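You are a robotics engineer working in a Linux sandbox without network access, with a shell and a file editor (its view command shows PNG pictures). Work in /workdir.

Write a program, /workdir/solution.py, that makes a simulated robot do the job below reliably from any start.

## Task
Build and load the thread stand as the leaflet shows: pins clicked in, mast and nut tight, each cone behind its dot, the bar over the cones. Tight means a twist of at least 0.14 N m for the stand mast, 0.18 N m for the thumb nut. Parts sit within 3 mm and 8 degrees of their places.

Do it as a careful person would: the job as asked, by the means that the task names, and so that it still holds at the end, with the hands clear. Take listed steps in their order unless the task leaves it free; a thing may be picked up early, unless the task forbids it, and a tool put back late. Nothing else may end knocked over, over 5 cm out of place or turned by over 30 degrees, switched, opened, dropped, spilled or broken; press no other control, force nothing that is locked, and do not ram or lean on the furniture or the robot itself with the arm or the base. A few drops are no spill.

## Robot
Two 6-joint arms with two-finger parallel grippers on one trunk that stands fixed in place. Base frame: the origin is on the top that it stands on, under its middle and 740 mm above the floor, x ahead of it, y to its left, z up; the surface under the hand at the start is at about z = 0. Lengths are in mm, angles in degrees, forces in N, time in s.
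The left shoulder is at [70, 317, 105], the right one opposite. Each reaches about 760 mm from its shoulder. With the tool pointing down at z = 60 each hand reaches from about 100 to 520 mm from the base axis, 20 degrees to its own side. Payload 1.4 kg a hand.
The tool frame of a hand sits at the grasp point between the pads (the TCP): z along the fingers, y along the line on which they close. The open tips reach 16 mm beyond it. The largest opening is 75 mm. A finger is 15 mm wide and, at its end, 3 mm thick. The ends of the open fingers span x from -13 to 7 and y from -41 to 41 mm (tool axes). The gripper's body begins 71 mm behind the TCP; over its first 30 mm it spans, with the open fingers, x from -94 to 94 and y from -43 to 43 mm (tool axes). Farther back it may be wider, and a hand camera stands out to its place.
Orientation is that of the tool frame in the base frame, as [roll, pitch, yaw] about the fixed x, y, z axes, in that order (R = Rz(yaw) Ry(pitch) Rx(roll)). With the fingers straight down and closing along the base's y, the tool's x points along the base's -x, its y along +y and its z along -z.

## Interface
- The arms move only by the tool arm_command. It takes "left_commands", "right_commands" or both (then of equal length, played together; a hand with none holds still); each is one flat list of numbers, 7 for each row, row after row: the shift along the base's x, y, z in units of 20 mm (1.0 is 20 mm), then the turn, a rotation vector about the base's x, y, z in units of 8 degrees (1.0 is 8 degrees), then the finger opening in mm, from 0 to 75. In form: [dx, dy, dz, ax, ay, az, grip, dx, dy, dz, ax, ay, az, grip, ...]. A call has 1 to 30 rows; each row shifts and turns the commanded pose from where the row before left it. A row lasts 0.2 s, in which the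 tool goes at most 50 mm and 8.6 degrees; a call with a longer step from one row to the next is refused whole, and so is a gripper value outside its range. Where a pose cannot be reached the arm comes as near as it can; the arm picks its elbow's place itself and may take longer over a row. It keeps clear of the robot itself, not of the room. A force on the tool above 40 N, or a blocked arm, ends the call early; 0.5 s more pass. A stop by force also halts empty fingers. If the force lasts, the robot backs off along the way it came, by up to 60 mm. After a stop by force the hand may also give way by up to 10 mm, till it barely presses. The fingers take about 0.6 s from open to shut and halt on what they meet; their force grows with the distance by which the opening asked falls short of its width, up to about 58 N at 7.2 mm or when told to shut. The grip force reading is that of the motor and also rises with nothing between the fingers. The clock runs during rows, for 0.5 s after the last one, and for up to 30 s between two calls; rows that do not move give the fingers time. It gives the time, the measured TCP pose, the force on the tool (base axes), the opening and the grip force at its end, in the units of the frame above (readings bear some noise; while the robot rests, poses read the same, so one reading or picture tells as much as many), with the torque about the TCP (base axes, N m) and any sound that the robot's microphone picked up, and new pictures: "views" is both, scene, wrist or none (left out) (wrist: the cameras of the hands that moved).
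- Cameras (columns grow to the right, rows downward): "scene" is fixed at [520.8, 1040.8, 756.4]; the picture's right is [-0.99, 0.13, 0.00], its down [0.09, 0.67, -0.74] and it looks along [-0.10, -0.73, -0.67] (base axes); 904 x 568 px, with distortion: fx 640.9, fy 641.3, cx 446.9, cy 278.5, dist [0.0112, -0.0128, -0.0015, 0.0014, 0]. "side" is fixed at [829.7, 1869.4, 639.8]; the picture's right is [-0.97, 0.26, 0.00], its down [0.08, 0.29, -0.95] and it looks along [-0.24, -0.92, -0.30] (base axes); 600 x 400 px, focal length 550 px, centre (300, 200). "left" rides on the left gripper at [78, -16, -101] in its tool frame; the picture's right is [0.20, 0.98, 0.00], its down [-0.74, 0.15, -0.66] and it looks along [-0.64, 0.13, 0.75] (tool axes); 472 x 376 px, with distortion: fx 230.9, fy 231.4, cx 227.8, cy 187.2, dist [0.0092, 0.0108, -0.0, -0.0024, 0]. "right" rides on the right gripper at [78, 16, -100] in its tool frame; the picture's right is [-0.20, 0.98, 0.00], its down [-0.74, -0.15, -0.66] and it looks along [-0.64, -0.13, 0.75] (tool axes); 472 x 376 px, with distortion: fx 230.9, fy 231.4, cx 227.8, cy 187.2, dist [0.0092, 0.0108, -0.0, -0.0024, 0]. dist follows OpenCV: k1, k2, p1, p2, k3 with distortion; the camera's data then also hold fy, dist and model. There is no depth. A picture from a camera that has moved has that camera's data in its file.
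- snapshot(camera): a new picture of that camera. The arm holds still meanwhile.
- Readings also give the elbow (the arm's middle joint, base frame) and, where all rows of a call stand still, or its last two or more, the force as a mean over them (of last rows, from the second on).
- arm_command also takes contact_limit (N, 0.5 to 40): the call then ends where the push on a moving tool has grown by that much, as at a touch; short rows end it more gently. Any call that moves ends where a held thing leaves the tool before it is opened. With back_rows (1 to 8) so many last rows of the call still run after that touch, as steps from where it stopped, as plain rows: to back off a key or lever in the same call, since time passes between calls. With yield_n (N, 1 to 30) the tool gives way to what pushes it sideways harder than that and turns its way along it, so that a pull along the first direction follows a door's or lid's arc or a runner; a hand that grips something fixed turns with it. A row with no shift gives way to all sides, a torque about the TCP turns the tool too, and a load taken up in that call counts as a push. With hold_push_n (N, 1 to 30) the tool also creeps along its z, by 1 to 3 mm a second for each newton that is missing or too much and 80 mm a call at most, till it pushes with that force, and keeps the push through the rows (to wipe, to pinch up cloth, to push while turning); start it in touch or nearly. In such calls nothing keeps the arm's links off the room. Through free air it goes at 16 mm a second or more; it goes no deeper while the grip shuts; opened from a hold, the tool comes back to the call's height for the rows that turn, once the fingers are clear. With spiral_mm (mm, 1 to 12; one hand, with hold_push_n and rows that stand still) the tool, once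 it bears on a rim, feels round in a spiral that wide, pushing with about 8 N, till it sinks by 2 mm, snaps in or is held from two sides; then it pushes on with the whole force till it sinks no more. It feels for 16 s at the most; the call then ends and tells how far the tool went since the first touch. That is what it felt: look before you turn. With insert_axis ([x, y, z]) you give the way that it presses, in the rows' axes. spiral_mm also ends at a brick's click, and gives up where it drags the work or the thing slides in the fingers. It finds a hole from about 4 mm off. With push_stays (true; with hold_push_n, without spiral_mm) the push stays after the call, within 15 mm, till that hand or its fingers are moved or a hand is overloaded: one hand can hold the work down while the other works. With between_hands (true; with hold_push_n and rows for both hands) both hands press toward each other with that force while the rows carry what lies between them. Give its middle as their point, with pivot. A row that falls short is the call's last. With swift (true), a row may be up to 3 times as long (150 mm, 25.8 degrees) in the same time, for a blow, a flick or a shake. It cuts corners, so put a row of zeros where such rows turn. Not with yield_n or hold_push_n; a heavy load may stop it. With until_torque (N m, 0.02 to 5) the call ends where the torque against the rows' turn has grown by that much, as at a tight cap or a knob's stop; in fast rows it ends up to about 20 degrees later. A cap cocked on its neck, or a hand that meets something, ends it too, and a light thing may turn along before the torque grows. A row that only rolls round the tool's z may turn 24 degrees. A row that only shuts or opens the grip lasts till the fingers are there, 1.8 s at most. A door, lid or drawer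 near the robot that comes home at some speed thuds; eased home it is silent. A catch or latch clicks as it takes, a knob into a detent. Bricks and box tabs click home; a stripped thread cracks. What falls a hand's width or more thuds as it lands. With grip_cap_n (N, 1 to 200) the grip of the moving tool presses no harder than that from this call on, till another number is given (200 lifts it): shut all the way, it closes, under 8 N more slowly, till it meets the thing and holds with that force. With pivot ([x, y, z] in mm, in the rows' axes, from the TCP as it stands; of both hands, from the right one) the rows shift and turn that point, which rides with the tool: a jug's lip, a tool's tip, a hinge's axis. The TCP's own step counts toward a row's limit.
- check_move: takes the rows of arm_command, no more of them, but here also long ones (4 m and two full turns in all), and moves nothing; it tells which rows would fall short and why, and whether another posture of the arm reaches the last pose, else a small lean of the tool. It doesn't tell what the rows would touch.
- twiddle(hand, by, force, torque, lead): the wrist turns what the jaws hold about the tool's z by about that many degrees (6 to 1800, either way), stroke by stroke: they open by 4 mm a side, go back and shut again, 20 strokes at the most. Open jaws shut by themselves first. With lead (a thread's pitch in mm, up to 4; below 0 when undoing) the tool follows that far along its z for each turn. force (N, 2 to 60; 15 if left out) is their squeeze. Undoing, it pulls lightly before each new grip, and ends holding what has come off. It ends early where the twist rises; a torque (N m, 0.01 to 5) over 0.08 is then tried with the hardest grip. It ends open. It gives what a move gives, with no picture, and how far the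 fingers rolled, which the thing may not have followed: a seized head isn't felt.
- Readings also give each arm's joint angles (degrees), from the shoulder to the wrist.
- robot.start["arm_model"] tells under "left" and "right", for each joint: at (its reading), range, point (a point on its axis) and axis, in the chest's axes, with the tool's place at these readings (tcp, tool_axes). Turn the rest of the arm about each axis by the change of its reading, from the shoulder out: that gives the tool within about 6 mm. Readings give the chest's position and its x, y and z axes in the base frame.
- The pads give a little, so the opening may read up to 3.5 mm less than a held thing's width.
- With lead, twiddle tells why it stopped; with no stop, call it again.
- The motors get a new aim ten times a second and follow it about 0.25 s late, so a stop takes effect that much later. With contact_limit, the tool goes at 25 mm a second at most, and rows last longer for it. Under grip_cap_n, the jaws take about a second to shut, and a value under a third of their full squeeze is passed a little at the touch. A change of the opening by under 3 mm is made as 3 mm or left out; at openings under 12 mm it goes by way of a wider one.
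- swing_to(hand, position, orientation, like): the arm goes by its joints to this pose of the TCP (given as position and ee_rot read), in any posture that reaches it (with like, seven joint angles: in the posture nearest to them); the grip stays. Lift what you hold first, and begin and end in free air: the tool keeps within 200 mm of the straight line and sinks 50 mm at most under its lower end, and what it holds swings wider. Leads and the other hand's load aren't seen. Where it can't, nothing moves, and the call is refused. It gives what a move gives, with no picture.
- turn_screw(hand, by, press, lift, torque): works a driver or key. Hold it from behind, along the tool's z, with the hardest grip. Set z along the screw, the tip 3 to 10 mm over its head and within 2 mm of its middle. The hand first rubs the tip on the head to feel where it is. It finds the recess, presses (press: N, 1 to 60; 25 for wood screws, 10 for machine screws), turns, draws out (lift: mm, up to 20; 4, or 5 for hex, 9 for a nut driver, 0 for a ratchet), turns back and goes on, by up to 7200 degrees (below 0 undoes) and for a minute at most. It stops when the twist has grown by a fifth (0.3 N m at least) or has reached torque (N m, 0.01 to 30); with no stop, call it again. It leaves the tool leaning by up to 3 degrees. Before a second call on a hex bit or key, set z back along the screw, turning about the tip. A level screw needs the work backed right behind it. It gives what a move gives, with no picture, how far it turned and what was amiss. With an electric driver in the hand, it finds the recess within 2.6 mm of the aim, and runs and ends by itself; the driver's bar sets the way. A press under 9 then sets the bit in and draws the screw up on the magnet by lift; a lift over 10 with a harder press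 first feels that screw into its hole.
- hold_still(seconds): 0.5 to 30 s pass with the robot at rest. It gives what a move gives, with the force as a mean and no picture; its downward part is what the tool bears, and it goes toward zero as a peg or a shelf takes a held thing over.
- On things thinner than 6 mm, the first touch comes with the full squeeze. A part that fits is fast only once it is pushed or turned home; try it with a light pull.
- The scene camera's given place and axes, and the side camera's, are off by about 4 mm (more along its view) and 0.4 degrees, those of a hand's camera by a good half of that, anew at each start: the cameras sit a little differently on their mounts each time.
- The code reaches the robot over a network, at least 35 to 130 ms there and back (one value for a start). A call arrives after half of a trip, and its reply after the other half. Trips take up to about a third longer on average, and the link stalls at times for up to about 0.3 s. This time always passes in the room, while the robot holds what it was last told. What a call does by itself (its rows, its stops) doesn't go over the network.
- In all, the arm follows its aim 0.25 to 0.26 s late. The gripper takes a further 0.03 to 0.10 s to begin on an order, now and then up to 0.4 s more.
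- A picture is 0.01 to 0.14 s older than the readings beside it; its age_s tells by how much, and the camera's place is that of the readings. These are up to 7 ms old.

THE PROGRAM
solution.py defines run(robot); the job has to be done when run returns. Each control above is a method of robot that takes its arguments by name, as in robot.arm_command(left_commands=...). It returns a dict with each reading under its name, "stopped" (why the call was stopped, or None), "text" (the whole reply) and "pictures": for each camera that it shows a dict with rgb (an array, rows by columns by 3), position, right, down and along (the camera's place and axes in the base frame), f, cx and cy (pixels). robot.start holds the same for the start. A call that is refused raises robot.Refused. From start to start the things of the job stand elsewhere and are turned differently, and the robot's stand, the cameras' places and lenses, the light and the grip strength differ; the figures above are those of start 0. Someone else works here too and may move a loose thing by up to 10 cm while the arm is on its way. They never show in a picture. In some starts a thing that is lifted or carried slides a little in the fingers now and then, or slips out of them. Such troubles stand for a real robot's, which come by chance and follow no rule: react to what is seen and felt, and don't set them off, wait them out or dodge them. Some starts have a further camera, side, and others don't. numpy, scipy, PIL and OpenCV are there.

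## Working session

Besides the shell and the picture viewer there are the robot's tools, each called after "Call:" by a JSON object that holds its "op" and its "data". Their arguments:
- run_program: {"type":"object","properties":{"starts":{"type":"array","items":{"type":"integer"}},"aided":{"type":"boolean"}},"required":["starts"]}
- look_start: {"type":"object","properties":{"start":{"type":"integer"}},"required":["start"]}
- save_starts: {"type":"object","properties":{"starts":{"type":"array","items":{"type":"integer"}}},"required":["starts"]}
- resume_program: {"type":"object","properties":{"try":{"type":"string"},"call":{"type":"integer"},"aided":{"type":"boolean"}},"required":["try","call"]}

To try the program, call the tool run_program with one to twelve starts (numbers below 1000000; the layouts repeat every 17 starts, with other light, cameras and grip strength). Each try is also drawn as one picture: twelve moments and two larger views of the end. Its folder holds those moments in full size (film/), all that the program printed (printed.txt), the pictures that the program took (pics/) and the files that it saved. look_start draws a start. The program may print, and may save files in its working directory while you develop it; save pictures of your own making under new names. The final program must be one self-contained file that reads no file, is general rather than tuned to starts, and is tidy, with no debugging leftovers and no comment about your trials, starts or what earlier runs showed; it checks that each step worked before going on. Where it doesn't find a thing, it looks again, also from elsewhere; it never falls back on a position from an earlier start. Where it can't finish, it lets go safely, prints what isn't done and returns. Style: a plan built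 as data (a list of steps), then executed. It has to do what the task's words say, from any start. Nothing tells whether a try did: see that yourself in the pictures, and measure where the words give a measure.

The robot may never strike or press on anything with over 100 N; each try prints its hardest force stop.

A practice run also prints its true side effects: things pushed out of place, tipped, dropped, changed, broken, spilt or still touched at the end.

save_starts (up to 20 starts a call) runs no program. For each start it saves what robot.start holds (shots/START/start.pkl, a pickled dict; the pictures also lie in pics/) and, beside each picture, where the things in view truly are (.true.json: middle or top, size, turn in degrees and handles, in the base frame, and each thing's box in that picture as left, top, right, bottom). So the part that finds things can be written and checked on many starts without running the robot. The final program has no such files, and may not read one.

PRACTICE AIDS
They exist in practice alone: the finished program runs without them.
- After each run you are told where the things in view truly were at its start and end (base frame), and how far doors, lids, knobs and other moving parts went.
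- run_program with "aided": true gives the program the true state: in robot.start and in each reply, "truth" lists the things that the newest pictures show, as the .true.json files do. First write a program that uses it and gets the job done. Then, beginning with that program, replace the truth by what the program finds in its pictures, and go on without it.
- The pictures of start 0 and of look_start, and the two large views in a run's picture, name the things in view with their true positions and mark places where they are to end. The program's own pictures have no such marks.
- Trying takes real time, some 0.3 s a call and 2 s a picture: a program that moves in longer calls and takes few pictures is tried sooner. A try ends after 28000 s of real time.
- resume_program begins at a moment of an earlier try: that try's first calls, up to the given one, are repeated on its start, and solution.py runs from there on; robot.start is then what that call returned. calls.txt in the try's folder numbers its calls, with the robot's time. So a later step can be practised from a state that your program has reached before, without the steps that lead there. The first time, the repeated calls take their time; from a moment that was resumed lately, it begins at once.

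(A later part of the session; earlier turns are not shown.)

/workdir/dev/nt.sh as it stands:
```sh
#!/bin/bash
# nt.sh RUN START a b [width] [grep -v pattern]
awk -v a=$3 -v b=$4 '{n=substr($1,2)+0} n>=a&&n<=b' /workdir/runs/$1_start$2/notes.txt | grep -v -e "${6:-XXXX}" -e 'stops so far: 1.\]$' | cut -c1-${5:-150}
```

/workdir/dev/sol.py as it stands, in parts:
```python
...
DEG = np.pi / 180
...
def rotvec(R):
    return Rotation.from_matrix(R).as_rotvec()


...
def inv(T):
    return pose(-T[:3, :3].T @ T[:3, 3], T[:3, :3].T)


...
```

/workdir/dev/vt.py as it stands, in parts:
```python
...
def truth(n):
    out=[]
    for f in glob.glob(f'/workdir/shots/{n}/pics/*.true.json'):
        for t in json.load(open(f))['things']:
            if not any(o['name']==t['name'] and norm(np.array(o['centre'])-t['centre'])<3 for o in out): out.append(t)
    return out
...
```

```bash
cd /workdir && cat dev/ov.py | head -40; python3 dev/ov.py runs/025_start42 left 413 440 3 1.2
```

```text
"""ov.py RUN cams a b [cols scale] : pictures with the believed outlines"""
from rp import *
d=sys.argv[1];L=readlog(d);B=[]
with open(d+'/belief.pkl','rb') as f:
    while True:
        try: B.append(pickle.load(f))
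        except EOFError: break
a,b=int(sys.argv[3]),int(sys.argv[4]);cols=int(sys.argv[5]) if len(sys.argv)>5 else 3;sc=float(sys.argv[6]) if len(sys.argv)>6 else 1.2
crop=eval(sys.argv[7]) if len(sys.argv)>7 else None
ims=[]
for n,c,T,things in B:
    if c not in sys.argv[2].split(',') or not a<=n<=b: continue
    p=[e for e in L if e[3]==n][-1][2]['pictures'][c];bl=Belief();v=View(p,Frame(bl,None,T,spread()),POLE_BALLS[:1]);v.raw=p['rgb']
    G=[Thing(bl,k,None,P,spread(),col) for k,col,P in things if k!='easel']
    im=draw(v,G,sc)
    if crop: x0,y0,x1,y1=[int(x*sc) for x in crop];im=im[y0:y1,x0:x1]
    ims.append(lab(im,f'{n}{c[0]}'))
mont(ims,'/workdir/tmp/m.png',cols)
```

```bash
cd /workdir && cat dev/src/40_vision.py; cat dev/log.py
```

```text
# ---------------------------------------------------------------- seeing

WOOD = np.array([128.0, 95.0, 65.0])
HUES = [("wood", 0.28, -0.35), ("wood", 0.19, -0.2), ("grey", 0, 0), ("grey", 0.07, -0.17),
        ("mint", -0.22, -0.06), ("yellow", 0.15, -1.2), ("green", -0.8, -0.7), ("red", 1.3, 0),
        ("blue", -0.5, 0.6), ("blue", -0.25, 0.4), ("pink", 0.65, 0.22)]
HAND_SHADOW = 165.0  # this near to a hand's camera, white things may look darker than their ground
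TONES = ["wood", "grey", "white", "dark", "mint", "pink", *THREAD_COLOURS]


def camera_pose(picture):
    u, _, vt = np.linalg.svd(np.array([picture[k] for k in ("right", "down", "along")], float).T)
    return pose(picture["position"], u @ vt)


class View:
    """A picture, with the frame of its camera and what blocks its sight."""

    def __init__(self, picture, camera, balls):
        self.camera, self.balls = camera, balls
        self.focal = np.array([picture["f"], picture.get("fy", picture["f"])])
        self.centre = np.array([picture["cx"], picture["cy"]])
        self.lens = np.array(picture.get("dist", np.zeros(5)), float)
        self.image = cv2.GaussianBlur(picture["rgb"].astype(np.float32), (0, 0), 0.7)
        self.size = np.array(self.image.shape[1::-1])
        self.covered = np.zeros(self.image.shape[:2], np.uint8)
        self.labels, self.maps, self.support = None, {}, {}

    def pose(self):
        return self.camera.pose()

    def pixels(self, local):
        depth = np.maximum(local[..., 2], 1.0)
        x, y = local[..., 0] / depth, local[..., 1] / depth
        r2 = np.minimum(x * x + y * y, 4)
        k1, k2, p1, p2, k3 = self.lens
        grow = 1 + r2 * (k1 + r2 * (k2 + r2 * k3)) + 2 * (p1 * y + p2 * x)
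        return np.stack([x * grow + p2 * r2, y * grow + p1 * r2], -1) * self.focal + self.centre

    def project(self, points):
        return self.pixels(carry(inv(self.pose()), points))

    def silhouette(self, pieces):
        """The mask of the convex hulls of sets of points, with a rim."""
        mask, to_local = np.zeros(self.image.shape[:2], np.uint8), inv(self.pose())
        for piece in pieces:
            local = carry(to_local, piece)
            if (local[:, 2] > 1).any():
                corners = self.pixels(local).clip(-3000, 3000).round().astype(np.int32)
                cv2.fillConvexPoly(mask, cv2.convexHull(corners), 1)
        return cv2.dilate(mask, np.ones((7, 7), np.uint8))

    def lookup(self, array, uv):
        u, v = np.moveaxis(np.clip(uv + 0.5, 0, self.size - 1).astype(int), -1, 0)
        return array[v, u]

    def inside(self, uv):
        return ((uv > 3) & (uv < self.size - 4)).all(-1)

    def behind_robot(self, points):
        eye = self.pose()[:3, 3]
        centres, rays = self.balls[:, :3] - eye, unit(points - eye)
        along = rays @ centres.T
        miss = (centres ** 2).sum(1) - along ** 2
        return ((miss < self.balls[:, 3] ** 2) & (along > 0)
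                & (along < norm(points - eye)[:, None])).any(1)

    def hidden(self, things=()):
        """The mask of all that the robot and the given things hide."""
        mask = self.covered | self.silhouette(carry(thing.pose(), piece) for thing in things
                                              for piece in thing.shape.hulls)
        local = carry(inv(self.pose()), self.balls[:, :3])
        for uv, depth, radius in zip(self.pixels(local), local[:, 2], self.balls[:, 3]):
            if depth > 2 * radius:
                cv2.circle(mask, uv.clip(-4000, 4000).astype(int).tolist(),
                           int(self.focal[0] * (radius + 3) / depth), 1, -1)
        return mask

    def shows(self, points):
        """Which points lie in the picture, well clear of the robot."""
        uv = self.project(points)
        return self.inside(uv) & (self.lookup(cv2.dilate(self.hidden(), np.ones((31, 31))), uv) == 0)

    def balance(self, gain):
        """Bring the table's wood to its usual colour; returns the gain, for views without wood."""
        x, y = np.meshgrid(np.arange(100, 620, 8.0), np.arange(-500, 500, 8.0))
        uv = self.project(np.c_[x.ravel(), y.ravel(), 0 * x.ravel()])
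        r, g, b = colours = self.lookup(self.image, uv[self.inside(uv)]).T
        wood = (r > 1.14 * g) & (r < 1.8 * g) & (g > 1.14 * b) & (g < 2.2 * b)
        if wood.sum() > 150:
            gain = WOOD / np.median(colours[:, wood], 1)
        self.image *= gain.astype(np.float32)
        return gain

    def tones(self):
        """Each pixel's index in TONES."""
        if self.labels is None:
            r, g, b = np.moveaxis(np.log(self.image + 8), -1, 0)
            nearest = np.argmin([(r - g - x) ** 2 + (b - g - y) ** 2 for _, x, y in HUES], 0)
            self.labels = np.array([TONES.index(hue[0]) for hue in HUES], np.int8)[nearest]
            level, grey = self.image.max(2), self.labels == TONES.index("grey")
            self.labels[grey & (level > 125)] = TONES.index("white")
            self.labels[grey & (level < 85) | (level < 35)] = TONES.index("dark")
        return self.labels

    def wood_edges(self):
        """How much of an edge there is at each pixel, away from the coloured and white things."""
        if "edges" not in self.maps:
            level = np.log(self.image.mean(2) + 8)
            slope = np.hypot(cv2.Sobel(level, -1, 1, 0), cv2.Sobel(level, -1, 0, 1))
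            gaudy = ~np.isin(self.tones(), [TONES.index(t) for t in ("wood", "grey", "dark")])
            gaudy = cv2.morphologyEx(gaudy.astype(np.uint8), cv2.MORPH_OPEN, np.ones((4, 4)))
            slope[cv2.dilate(gaudy, np.ones((7, 7))) > 0] = 0.1
            self.maps["edges"] = cv2.GaussianBlur(slope.clip(0, 0.5), (0, 0), 1)
        return self.maps["edges"]


def strength(difference, contrast):
    """How well colour steps from outside to inside an edge agree with its tone."""
    signed = (difference * contrast).sum(-1)
    return np.where(contrast.any(-1), signed, norm(difference) * 0.8)


class Edges:
    """The outline points of a group of things that a view shows."""

    def __init__(self, view, group, others):
        self.view, self.group = view, group
        eye = view.pose()[:3, 3]
        rows, owner = [], []
        for k, thing in enumerate(group):
            T = thing.pose()
            local_eye = carry(inv(T), eye)
            found = thing.outline(local_eye, 4 * max(norm(local_eye), 110) / view.focal[0])
            if thing.shape:
                near = found[:, :3] + 1.2 * unit(found[:, 6:9])
                far = near + 60 * unit(near - local_eye)
                found = found[(found[:, 12] == 0) | ~thing.shape.blocks(near, far)
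                              | ~found[:, 9:12].any(1)]
            points = carry(T, found[:, :3])
            uv = view.project(points)
            keep = view.inside(uv) & ((points - eye) @ view.pose()[:3, 2] > 20)
            if thing.shape:
                keep &= (view.lookup(view.covered, uv) == 0) & ~view.behind_robot(points)
            rows.append(np.c_[found, points, found[:, 3:6] @ T[:3, :3].T,
                              found[:, 6:9] @ T[:3, :3].T][keep])
            owner += [k] * keep.sum()
        rows, owner = np.vstack(rows), np.array(owner, int)
        for thing in others:
            if len(rows):
                to_local = inv(thing.pose())
                free = ~thing.shape.blocks(carry(to_local, rows[:, 13:16]), carry(to_local, eye))
                rows, owner = rows[free], owner[free]
        self.local, self.contrast, self.owner = rows[:, :3], rows[:, 9:12], owner
        self.on_rim = rows[:, 12] == 0
        points = rows[:, 13:16]
        self.contrast[(self.contrast > 0).all(1) & (norm(points - eye) < HAND_SHADOW)] = 0
        uv = view.project(points)
        self.normal = unit(view.project(points + 0.1 * rows[:, 16:19]) - uv)[:, ::-1] * [1, -1]
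        outward = view.project(points + 0.1 * rows[:, 19:22]) - uv
        self.normal *= np.where((outward * self.normal).sum(1) < 0, -1, 1)[:, None]

    def __len__(self):
        return len(self.owner)

    def points(self):
        poses = np.array([thing.pose() for thing in self.group])[self.owner]
        return np.einsum("nij,nj->ni", poses[:, :3, :3], self.local) + poses[:, :3, 3]

    def slopes(self):
        """How each point's pixel moves with each error of the belief."""
        view, points = self.view, self.points()
        T = view.pose()
        local = carry(inv(T), points)
        by_point = (T[:3, :2].T - (local[:, :2] / local[:, 2:])[:, :, None] * T[:3, 2]) \
            * (view.focal / local[:, 2:])[:, :, None]
        by_twist = np.concatenate([by_point, np.cross(points[:, None], by_point)], 2)
        own = view.camera.twists()
        out = np.zeros((len(self), 2, own.shape[1]))
        for k, thing in enumerate(self.group):
            out[self.owner == k] = by_twist[self.owner == k] @ (thing.twists() - own)
        return out

    def agreement(self, uv, width, pick=slice(None)):
        """The share of the points that lie on a fitting colour step, for trial sets of pixels."""
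        step = width * self.normal[pick]
        difference = (self.view.lookup(self.view.image, uv - step)
                      - self.view.lookup(self.view.image, uv + step))
        return np.clip(strength(difference, self.contrast[pick]) / 45, -0.3, 1).mean(-1)

    def search(self, reach):
        """The picture's edge next to each point: its pixel, its offset and a weight."""
        uv = self.view.project(self.points())
        s = np.arange(-reach - 1, reach + 1.01, 0.5)
        line = (uv[:, None] + s[:, None] * self.normal[:, None]).astype(np.float32)
        colours = cv2.remap(self.view.image, line, None, cv2.INTER_CUBIC,
                            borderMode=cv2.BORDER_REPLICATE)
        g = strength(colours[:, :-2] - colours[:, 2:], self.contrast[:, None])
        peak = (g[:, 1:-1] >= g[:, 2:]) & (g[:, 1:-1] > g[:, :-2]) & (g[:, 1:-1] > 2.5)
        merit = peak * np.sqrt(g[:, 1:-1].clip(0)) * np.exp(-(s[2:-2] / reach) ** 2)
        best, row = merit.argmax(1), np.arange(len(uv))
        a, b, c = (g[row, best + k] for k in range(3))
        offset = s[best + 2] + np.clip(0.25 * (a - c) / np.minimum(a - 2 * b + c, -1e-6), -0.3, 0.3)
        weight = np.clip(b / 12, 0, 1) * (merit.max(1) > 0)
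        return uv + offset[:, None] * self.normal, offset, weight

    def support(self):
        """For each thing of the group: its number of points, and the share that lie on edges. The
        sides of a slab would fit anywhere along it, so its holes have to fit as well."""
        if not len(self):
            return [(0, 0.0)] * len(self.group)
        _, offset, weight = self.search(2)
        good = (np.abs(offset) < 1.1) & (weight > 0.3)
        out = []
        for k, thing in enumerate(self.group):
            own, holes = good[self.owner == k], good[(self.owner == k) & self.on_rim]
            share = own.sum() / max(len(own), 1)
            if len(holes) >= 20 and thing.shape and thing.shape.slabs:
                share = min(share, holes.mean() * 1.5)
            out.append((len(own), share))
        return out


def rough_fit(edges, cov, limit):
    """Try the errors that move the outline most on a grid; returns the best, and the grid's step."""
    pick = slice(None, None, max(1, len(edges) // 200))
    slopes = edges.slopes()[pick]
    values, vectors = np.linalg.eigh(cov)
    root = vectors * np.sqrt(values.clip(0))
    across = np.einsum("nk,nkj->nj", edges.normal[pick], slopes) @ root
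    values, vectors = np.linalg.eigh(across.T @ across / len(across))
    sizes, modes = np.sqrt(values[:-5:-1].clip(1e-9)), root @ vectors[:, :-5:-1]
    reach, step = np.minimum(3 * sizes, limit), 1.2
    while np.prod(2 * (reach / step).astype(int) + 1) > 4000:
        step *= 1.15
    grid = np.array(list(itertools.product(*(np.arange(-n, n + 1) for n in
                                             (reach / step).astype(int))))) * step / sizes
    uv = edges.view.project(edges.points()[pick]) + np.einsum("nkj,hj->hnk", slopes @ modes, grid)
    merit = edges.agreement(uv, 0.6 + 0.8 * step, pick) - 0.008 * (grid ** 2).sum(1)
    return modes @ grid[merit.argmax()], step


def fit(belief, view, group, others, needed=0.5, leeway=1000.0):
    """Update the belief from the group's outline in a view, if enough of it lies on edges.
    The outline is sought within leeway mm. Returns each thing's number of visible outline points and
    the share of them on edges."""
    edges = Edges(view, group, others)
    if len(edges) < 15:
        return [(0, 0.0)] * len(group)
    saved, cov = belief.save(), belief.cov
    total, step = np.zeros(len(cov)), np.inf
    limit = leeway * view.focal[0] / np.median(norm(edges.points() - view.pose()[:3, 3]))
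    for _ in range(3):
        if step > 2 and len(edges) >= 15:
            change, step = rough_fit(edges, cov, min(limit, 2.5 * step))
            belief.nudge(change)
            total += change
            edges = Edges(view, group, others)
    for k, reach in enumerate((5, 4, 3, 2.5, 2, 1.5)):
        if len(edges) < 15:
            belief.restore(saved)
            return [(0, 0.0)] * len(group)
        target, _, weight = edges.search(reach)
        H = np.einsum("nk,nkj->nj", edges.normal, edges.slopes())
        miss = ((target - view.project(edges.points())) * edges.normal).sum(1)
        change = np.zeros(len(cov))
        for _ in range(3):
            weighted = H.T * weight / (1 + ((miss - H @ change) / (0.3 * reach)) ** 2)
            gain = cov @ np.linalg.inv(np.eye(len(cov)) + weighted @ H @ cov)
            change = gain @ (weighted @ (miss + H @ total)) - total
        belief.nudge(change)
        total += change
        if k in (1, 3):
            edges = Edges(view, group, others)
    support = edges.support()
    if sum(n * share for n, share in support) < needed * len(edges):
        belief.restore(saved)
    else:
        belief.cov = (gain + gain.T) / 2
    return support




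import pickle, time, io, base64, zlib
np.set_printoptions(precision=2,suppress=True,linewidth=200)
LOG=None
def fmt(a):
    if isinstance(a,View): return ' '.join(f'{t.kind[:3]}{n}/{s:.1f}' for t,(n,s) in a.support.items() if n>12)
    if isinstance(a,float): return '%.2f'%a
    if isinstance(a,np.ndarray) and a.shape==(4,4): return 'P'+fmt(a[:3,3])+fmt(rotvec(a[:3,:3])/DEG)
    if isinstance(a,np.ndarray): return '['+' '.join('%.2f'%x for x in a.ravel())+']'
    return str(a)
def note(*a):
    if LOG is None: return
    LOG.txt.write(f'#{LOG.n} t{LOG.t:.0f} '+' '.join(map(fmt,a))+'\n');LOG.txt.flush()
    if isinstance(a[0],str) and a[0]=='look' and LOG.w is not None:
        pickle.dump((LOG.n,a[1],a[2].pose(),[(t.kind,t.colour,t.pose()) for t in LOG.w.things]),LOG.bel);LOG.bel.flush()
class Log:
    def __init__(s,robot,n=0):
        global LOG;LOG=s
        s.r=robot;s.start=robot.start;s.Refused=robot.Refused;s.f=open('log.pkl','wb');s.n=n;s.t=0;s.w=None
        s.txt=open('notes.txt','w');s.bel=open('belief.pkl','wb')
        pickle.dump(('start',{},robot.start,n),s.f)
    def __getattr__(s,name):
        def f(**k):
            r=getattr(s.r,name)(**k);s.n+=1;s.t=r.get('t',s.t);s.last=r
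            pickle.dump((name,k,r,s.n),s.f);s.f.flush()
            extra=[l for l in r.get('text','').split('\n') if l.strip() and not re.match(r'(t:|left_|right_|chest|stops so far|(left|right) joints allow)',l)]
            if name!='snapshot' and (r.get('stopped') or extra): note('  REPLY',name,r.get('stopped'),extra)
            return r
        return f
class _P(pickle.Pickler):
    def persistent_id(s,o):
        if isinstance(o,type) and globals().get(o.__name__) is o and o.__name__!='Rotation': return o.__name__
        if o is LOG: return 'LOG'
class _U(pickle.Unpickler):
    def persistent_load(s,n): return globals()[n]
def checkpoint(w,**extra):
    w.__dict__.pop("survey",None)
    b=io.BytesIO();_P(b).dump((w,extra));open(f'cp{LOG.n}.txt','w').write(base64.b64encode(zlib.compress(b.getvalue())).decode());note('CHECKPOINT',LOG.n)
def restore(robot):
    Log(robot,STATE_N);w,extra=_U(io.BytesIO(zlib.decompress(base64.b64decode(STATE)))).load();LOG.w=w
    for t in w.things:
        t.shape=cone_shape(t.colour) if t.kind=='cone' else plate_shape(w.dots) if t.kind=='plate' else SHAPES[t.kind]
    return w,extra
def status(w,arm,tag=''):
    T,P,A=[x[0] for x in forward(arm.side,arm.q)];tau=np.cross(A,T[:3,3]-P)@arm.force/1000+A@arm.torque
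    rel=inv(w.plate.pose())@arm.held.pose() if arm.held else inv(w.plate.pose())@arm.tool.pose()
    note(tag,'foot',rel[:3,3],'axis',rel[:2,2]/DEG,'lag',arm.aim-arm.q,'F',arm.force,'T',arm.torque,'gap',arm.gap,'plate',w.plate.at()[:2],bearing(w.plate.pose()[:3,0]))
```

View /workdir/tmp/m.png

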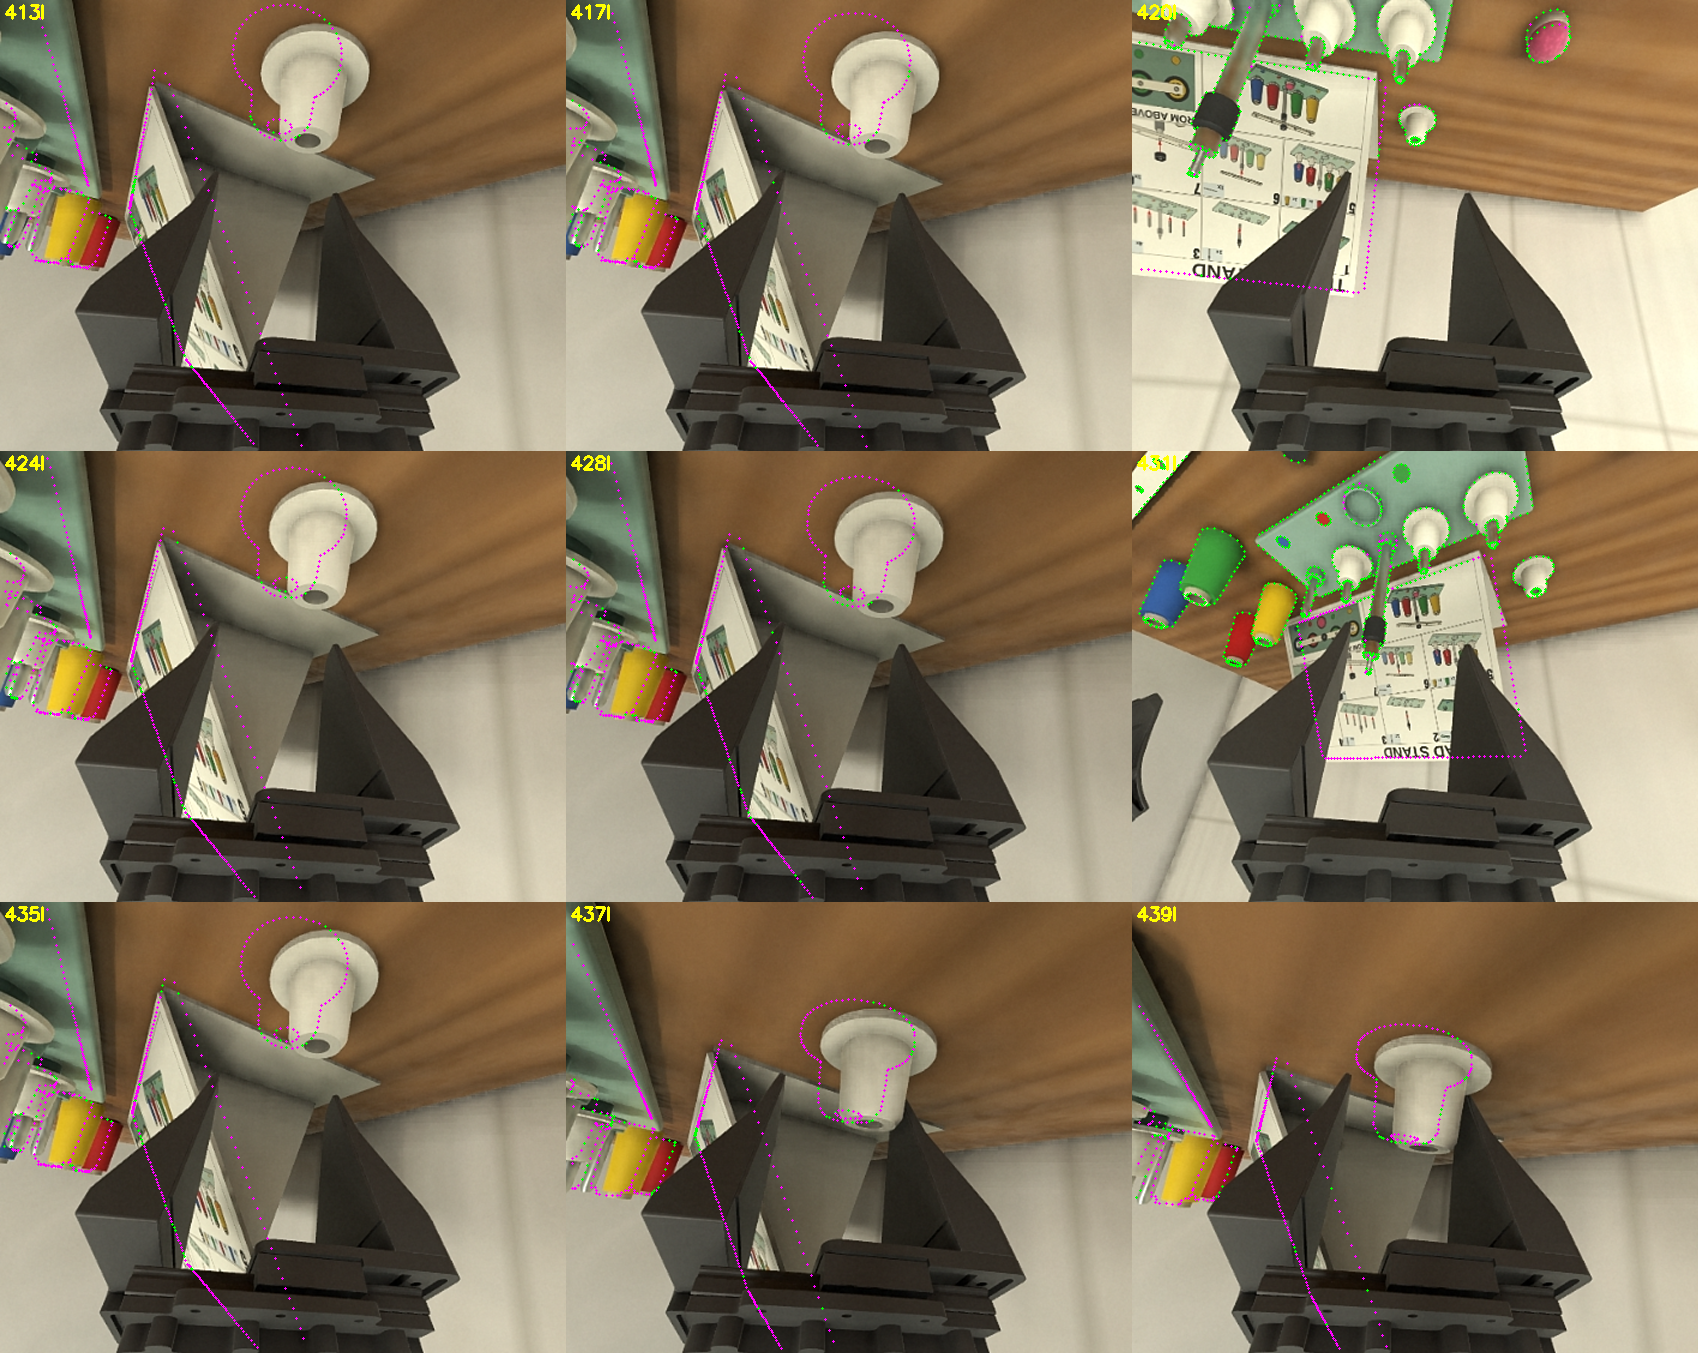

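```bash
cd /workdir && cat > tmp/t49.py <<'E'
import sys;sys.path.insert(0,'/workdir/dev')
from rp import *
for d in sorted(glob.glob('runs/025_start*')):
    B=[]
    with open(d+'/belief.pkl','rb') as f:
        while True:
            try: B.append(pickle.load(f))
            except EOFError: break
    out=d[9:]
    for b in (B[4],B[-1]):
        P={k:T for k,c,T in b[3]}
        R=inv(P['plate'])@P['leaflet'];out+=f"  {R[:3,3].round()} {(rotvec(R[:3,:3])/DEG).round(1)}"
    S=[float(x) for l in open(d+'/notes.txt') for x in re.findall(r'lea\d+/([\d.]+)',l)]
    print(out,P['leaflet'][:3,3].round(),np.mean(S).round(2))
for n in range(17):
    for o in truth(n):
        if 'leaflet' in o['name']: print(n,o)
E
python3 tmp/t49.py | cut -c1-200
```

```text
start0  [196.  -5. 136.] [ -2.8 -59.8  -4.2]  [196.  -5. 136.] [ -2.7 -59.8  -4.1] [575.  55. 136.] 0.93
start35  [192. -77. 135.] [  3.3 -59.9   6.3]  [196. -77. 136.] [  3.  -59.9   5.9] [ 619. -177.  136.] 0.88
start36  [176. -50. 134.] [ -0.3 -60.   -1.4]  [175. -50. 136.] [ -0.9 -60.   -1.8] [ 597. -200.  136.] 0.92
start37  [177. -19. 133.] [  1.4 -60.2   1.7]  [177. -19. 135.] [  1.1 -60.3   1.6] [598. -68. 135.] 0.88
start40  [216.  28. 134.] [ -1.  -59.9  -2.3]  [215.  27. 136.] [ -1.2 -59.8  -2.4] [637.  27. 136.] 0.97
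start42  [192. -95. 127.] [  0.7 -60.    0.3]  [190. -96. 127.] [  0.5 -59.7   0.2] [611. -96. 127.] 0.5
start45  [191. -33. 136.] [  1.7 -59.8   3.6]  [192. -33. 137.] [  1.8 -59.9   3.6] [ 614. -233.  136.] 0.97
start46  [216. -26. 134.] [ -0.7 -60.   -1.9]  [215. -26. 136.] [ -1.2 -60.   -2.2] [ 636. -125.  136.] 0.95
start48  [ 197. -114.  135.] [ -1.7 -59.9  -2.7]  [ 198. -115.  136.] [ -1.7 -59.8  -2.7] [ 619. -314.  136.] 0.98
start49  [ 178. -121.  134.] [  1.8 -60.3   2.3]  [ 177. -122.  135.] [  1.6 -60.1   2.1] [ 598. -221.  135.] 0.9
start50  [207.  -6. 133.] [ -0.7 -60.1  -2.7]  [204.  -8. 135.] [ -1.3 -60.   -3. ] [ 626. -108.  135.] 0.92
start51  [198.  -7. 134.] [ -3.1 -59.9  -4.2]  [197.  -5. 136.] [ -2.7 -59.8  -4.1] [575.  55. 136.] 0.89
```

```bash
cd /workdir && grep -A40 FAIL runs/025_start42/notes.txt | grep -e File -e Error | tail -8; dev/nt.sh 025 42 8 52 170 'settle'; dev/nt.sh 025 42 222 262 120 'look\|settle'; dev/nt.sh 025 40 200 236 120 'look\|settle'
```

```text
  File "solution.py", line 2377, in work_off
  File "solution.py", line 2365, in achieve
  File "solution.py", line 2334, in perform
  File "solution.py", line 1957, in bring
  File "solution.py", line 1499, in travel
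  File "solution.py", line 1343, in route
  File "solution.py", line 1333, in passable
ValueError: cannot convert float NaN to integer
#9 t20 look left pla313/0.9 lea66/0.5 rac44/0.9 mas74/0.9 pin28/0.8 pin26/1.0 con47/1.0 con47/1.0 con36/0.7 con37/0.7 bar118/1.0 nut28/1.0
#9 t20 CHECKPOINT 9
#10 t20 look scene pla90/1.0 lea140/0.9 rac227/0.8 mas93/0.9 pin35/0.9 pin35/1.0 pin35/0.9 pin35/0.9 hol45/0.8 hol46/0.8 con70/1.0 con67/0.9 con70/1.0 con76/1.0 bar100/1.
#10 t20 CARRY mast 4.41 left 25 290 320 P[443.50 -0.49 29.73][-0.00 0.00 -0.04]
#13 t28 look left pla158/1.0 lea56/0.3 mas84/0.9 con49/1.0 con44/1.0 con15/1.0 bar140/1.0 nut26/0.9
#16 t31 look left pla128/1.0 lea51/0.2 rac30/1.0 mas110/1.0 con53/0.9 con29/1.0 con13/1.0 bar81/1.0 nut33/0.8
#18 t33 look left pla119/1.0 lea50/0.4 rac67/0.9 mas106/1.0 pin22/1.0 con56/0.9 con23/1.0 con13/1.0 bar79/1.0 nut36/0.9
#19 t35 closed mast 24.10 P[0.11 -1.32 133.47][90.67 129.60 -20.11]
#21 t36 look left pla132/1.0 lea53/0.2 rac41/0.9 mas92/1.0 con53/0.9 con57/1.0 con22/0.9 bar78/1.0 nut32/0.9
#21 t36 inhand P[0.26 -0.94 133.50][91.05 130.14 -19.66] 24.00 92/0.96
#23 t40 look left pla178/0.1 lea153/0.8 mas92/1.0 con61/0.1 con15/0.1 con41/0.2 hol37/0.2
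#23 t40 inhand P[0.21 -0.86 133.55][91.01 130.11 -19.68] 24.00 92/0.99
#23 t40 TROUBLE the plate is not where it was
#27 t46 look left lea158/0.8 mas92/1.0 con62/0.0 con13/0.1 con40/0.1 hol37/0.2
#28 t46 look scene lea94/0.8 pin17/0.4 hol45/0.8 hol46/0.8 con68/1.0 con57/1.0 con70/1.0 con76/1.0 bar178/1.0 nut31/1.0 cus35/0.9
#30 t52 look right lea84/0.0 mas48/0.2 pin16/1.0 pin24/1.0 pin31/0.9 hol38/0.8 hol34/0.9 con42/1.0 con42/1.0 nut29/1.0 cus30/0.9 hol35/1.0 hol43/0.8
#31 t52 look scene lea120/0.9 rac237/0.8 pin35/1.0 pin35/1.0 pin35/0.9 pin35/1.0 hol45/0.8 hol46/0.7 con70/1.0 con30/1.0 con70/1.0 con76/1.0 bar98/1.0 cus26/0.8 hol27/0.6
#31 t52 FOUND plate 1 P[425.19 -0.85 -0.00][0.00 0.00 -0.14]
#34 t60 look right pla321/1.0 lea48/0.2 pin25/1.0 hol41/0.9 hol30/0.8 cus31/1.0 hol37/0.9 hol49/0.8
#35 t60 look left mas92/1.0
#35 t60 inhand P[0.15 -0.67 133.57][91.05 130.06 -19.67] 24.10 92/0.98
#37 t64 look left pla189/1.0 lea154/0.2 mas92/0.9 con61/1.0 con17/1.0 con41/0.9 hol35/0.9
#37 t64 inhand P[0.23 -0.88 133.43][91.10 130.18 -19.57] 24.10 92/0.95
#39 t66 look left pla179/0.9 lea158/0.2 mas92/0.9 con62/1.0 con14/1.0 con39/0.9 hol31/0.9
#39 t66 inhand P[0.26 -0.94 133.42][91.11 130.21 -19.54] 24.10 92/0.91
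#45 t73 look left pla206/1.0 lea155/0.2 mas92/0.9 con62/1.0 con41/0.9 hol31/0.8
#45 t73 inhand P[0.28 -0.99 133.33][91.14 130.22 -19.50] 24.10 92/0.92
#45 t73 probe mast (0, 0) [1.41 1.24 2.67] [-1.01 -0.84 -4.57] [-0.97 0.41 -6.73] 3.80
#46 t74 lower [-0.62 -0.65 5.99] [3.00 -3.50 4.20]
#47 t78 stroke 320 280 -0.03 0.07 [-2.60 1.70 -2.20] [18.00 0.00 35.69]
#50 t82   REPLY arm_command None ['left hand out of reach, approached as far as the arm can: row 8 (row 8: the arm would meet the other arm; short by 2.0 mm and 4.0 degre
#50 t82 TROUBLE the left arm fell short (out of reach)
#52 t85 ANEW mast 2.79 30 P[18.00 0.00 35.69][0.00 0.00 0.00]
#223 t354 inhand P[0.09 -0.37 67.26][76.80 132.65 -20.33] 10.50 43/0.93
#225 t356 inhand P[0.01 -0.27 67.36][76.79 132.62 -20.34] 10.50 43/1.00
#228 t359 inhand P[-0.03 -0.22 67.43][76.78 132.58 -20.34] 10.50 35/1.00
#228 t359 probe pin (0, 0) [0.06 -0.26 4.02] [1.22 -0.10 -3.31] [1.01 0.57 -3.52] 3.60
#229 t360 lower [0.16 -1.57 8.33] [2.40 -0.80 6.70]
#229 t360 click [2.40 -0.80 6.70] [0.16 -1.57 8.33]
#230 t361 click [1.30 1.10 8.00] [-0.40 -1.58 7.37]
#231 t362 click [-0.50 0.70 7.70] [-0.80 -1.45 2.84]
#232 t363 click [1.10 1.40 10.70] [-1.04 -1.57 2.00]
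#233 t364 click [-1.50 2.30 11.40] [-1.68 -1.48 0.94]
#234 t365 click [2.10 0.80 15.80] [-2.01 -1.50 0.39]
#235 t366 click [0.40 1.70 18.40] [-2.84 -1.40 -0.63]
#236 t367 click [-2.00 2.90 19.10] [-4.14 -1.19 -2.44]
#237 t368 click [-2.80 3.00 20.80] [-5.28 -0.89 -3.53]
#238 t369 click [-1.70 2.60 24.30] [-7.11 -0.20 -5.92]
#239 t370 click [0.00 1.60 25.70] [-8.33 -0.11 -10.03]
#240 t371 click [-1.80 2.60 26.90] [-8.50 -0.29 -11.37]
#241 t372 click [-3.50 3.50 29.30] [-8.75 -0.36 -12.22]
#242 t373 click [-2.60 2.70 31.50] [-9.46 -0.64 -13.28]
#244 t376 TROUBLE the pin did not click
#247 t380 ANEW pin 2.91 35 P[18.00 58.00 16.00][0.00 0.00 0.00]
#254 t386 closed pin 10.50 P[-0.28 0.51 67.13][96.53 115.23 -30.64]
#255 t387 lower [0.48 -0.01 2.61] [2.60 -1.30 2.40]
#255 t387 click [2.60 -1.30 2.40] [0.48 -0.01 2.61]
#256 t388 click [1.40 -0.40 5.00] [0.22 0.66 1.40]
#257 t389 click [-1.50 1.50 7.50] [-0.41 0.66 0.39]
#258 t390 click [-1.10 0.50 8.20] [-0.90 0.90 -0.38]
#259 t391 click [2.40 -0.10 12.40] [-1.45 0.82 -1.35]
#260 t392 click [3.10 -1.50 14.20] [-2.46 1.69 -2.20]
#261 t393 click [0.10 0.50 16.90] [-4.11 1.72 -3.21]
#262 t394   REPLY arm_command None ['heard: snap']
#262 t394 click [1.40 -1.90 19.10] [-4.28 2.30 -5.04]
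#202 t319 inhand P[-0.33 1.49 65.88][100.21 119.24 -25.64] 10.80 42/0.90
#202 t319 probe pin (0, 0) [-0.73 0.08 3.06] [-0.63 -0.32 0.21] [-1.74 0.05 -0.09] 4.20
#206 t324 inhand P[-0.35 1.50 65.83][100.21 119.22 -25.63] 10.80 34/0.94
#206 t324 probe pin (-1.5, 0) [-0.63 0.60 4.59] [1.50 0.48 -2.12] [1.29 0.45 -2.52] 3.20
#207 t325 lower [0.31 -2.14 6.36] [1.00 0.00 3.80]
#207 t325 click [1.00 0.00 3.80] [0.31 -2.14 6.36]
#208 t326 click [-1.80 2.40 3.40] [0.01 -1.78 5.09]
#209 t327 click [1.50 1.40 10.90] [-0.12 -1.54 4.23]
#210 t328 click [-2.60 3.00 10.20] [-0.44 -1.39 3.25]
#211 t329 click [-0.60 1.70 14.50] [-0.58 -1.29 2.48]
#212 t330 click [-1.90 3.10 16.40] [-1.23 -1.16 1.67]
#213 t331 click [-3.30 4.70 18.00] [-2.35 -0.87 0.92]
#214 t332 click [-1.40 3.90 20.80] [-3.37 -0.51 -0.43]
#215 t333 click [-2.20 4.70 22.90] [-5.59 0.09 -3.56]
#216 t334 click [-2.50 4.90 24.40] [-6.62 -0.07 -7.28]
#217 t335 click [-2.20 4.50 27.40] [-6.63 -0.18 -7.74]
#218 t336 click [-3.00 6.70 29.60] [-7.37 -0.27 -8.90]
#219 t337 click [-2.30 5.10 31.60] [-7.58 -0.10 -9.67]
#220 t338 click [-2.20 4.50 33.60] [-7.78 -0.11 -10.15]
#221 t340 TROUBLE the pin did not click
#224 t343 ANEW pin 2.86 35 P[18.00 58.00 16.00][0.00 0.00 0.00]
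#231 t349 closed pin 10.90 P[-0.47 1.70 65.30][96.76 114.91 -30.54]
#232 t350 lower [0.53 -0.51 0.66] [1.80 -0.70 2.20]
#232 t350 click [1.80 -0.70 2.20] [0.53 -0.51 0.66]
#233 t351 click [-1.30 0.10 6.20] [0.17 -0.32 -0.41]
#234 t352 click [1.60 0.00 9.40] [0.08 -0.12 -0.92]
#235 t353 click [0.20 0.30 8.80] [-0.15 0.67 -1.50]
#236 t354 click [0.80 -0.50 13.10] [-0.06 0.97 -2.38]
```

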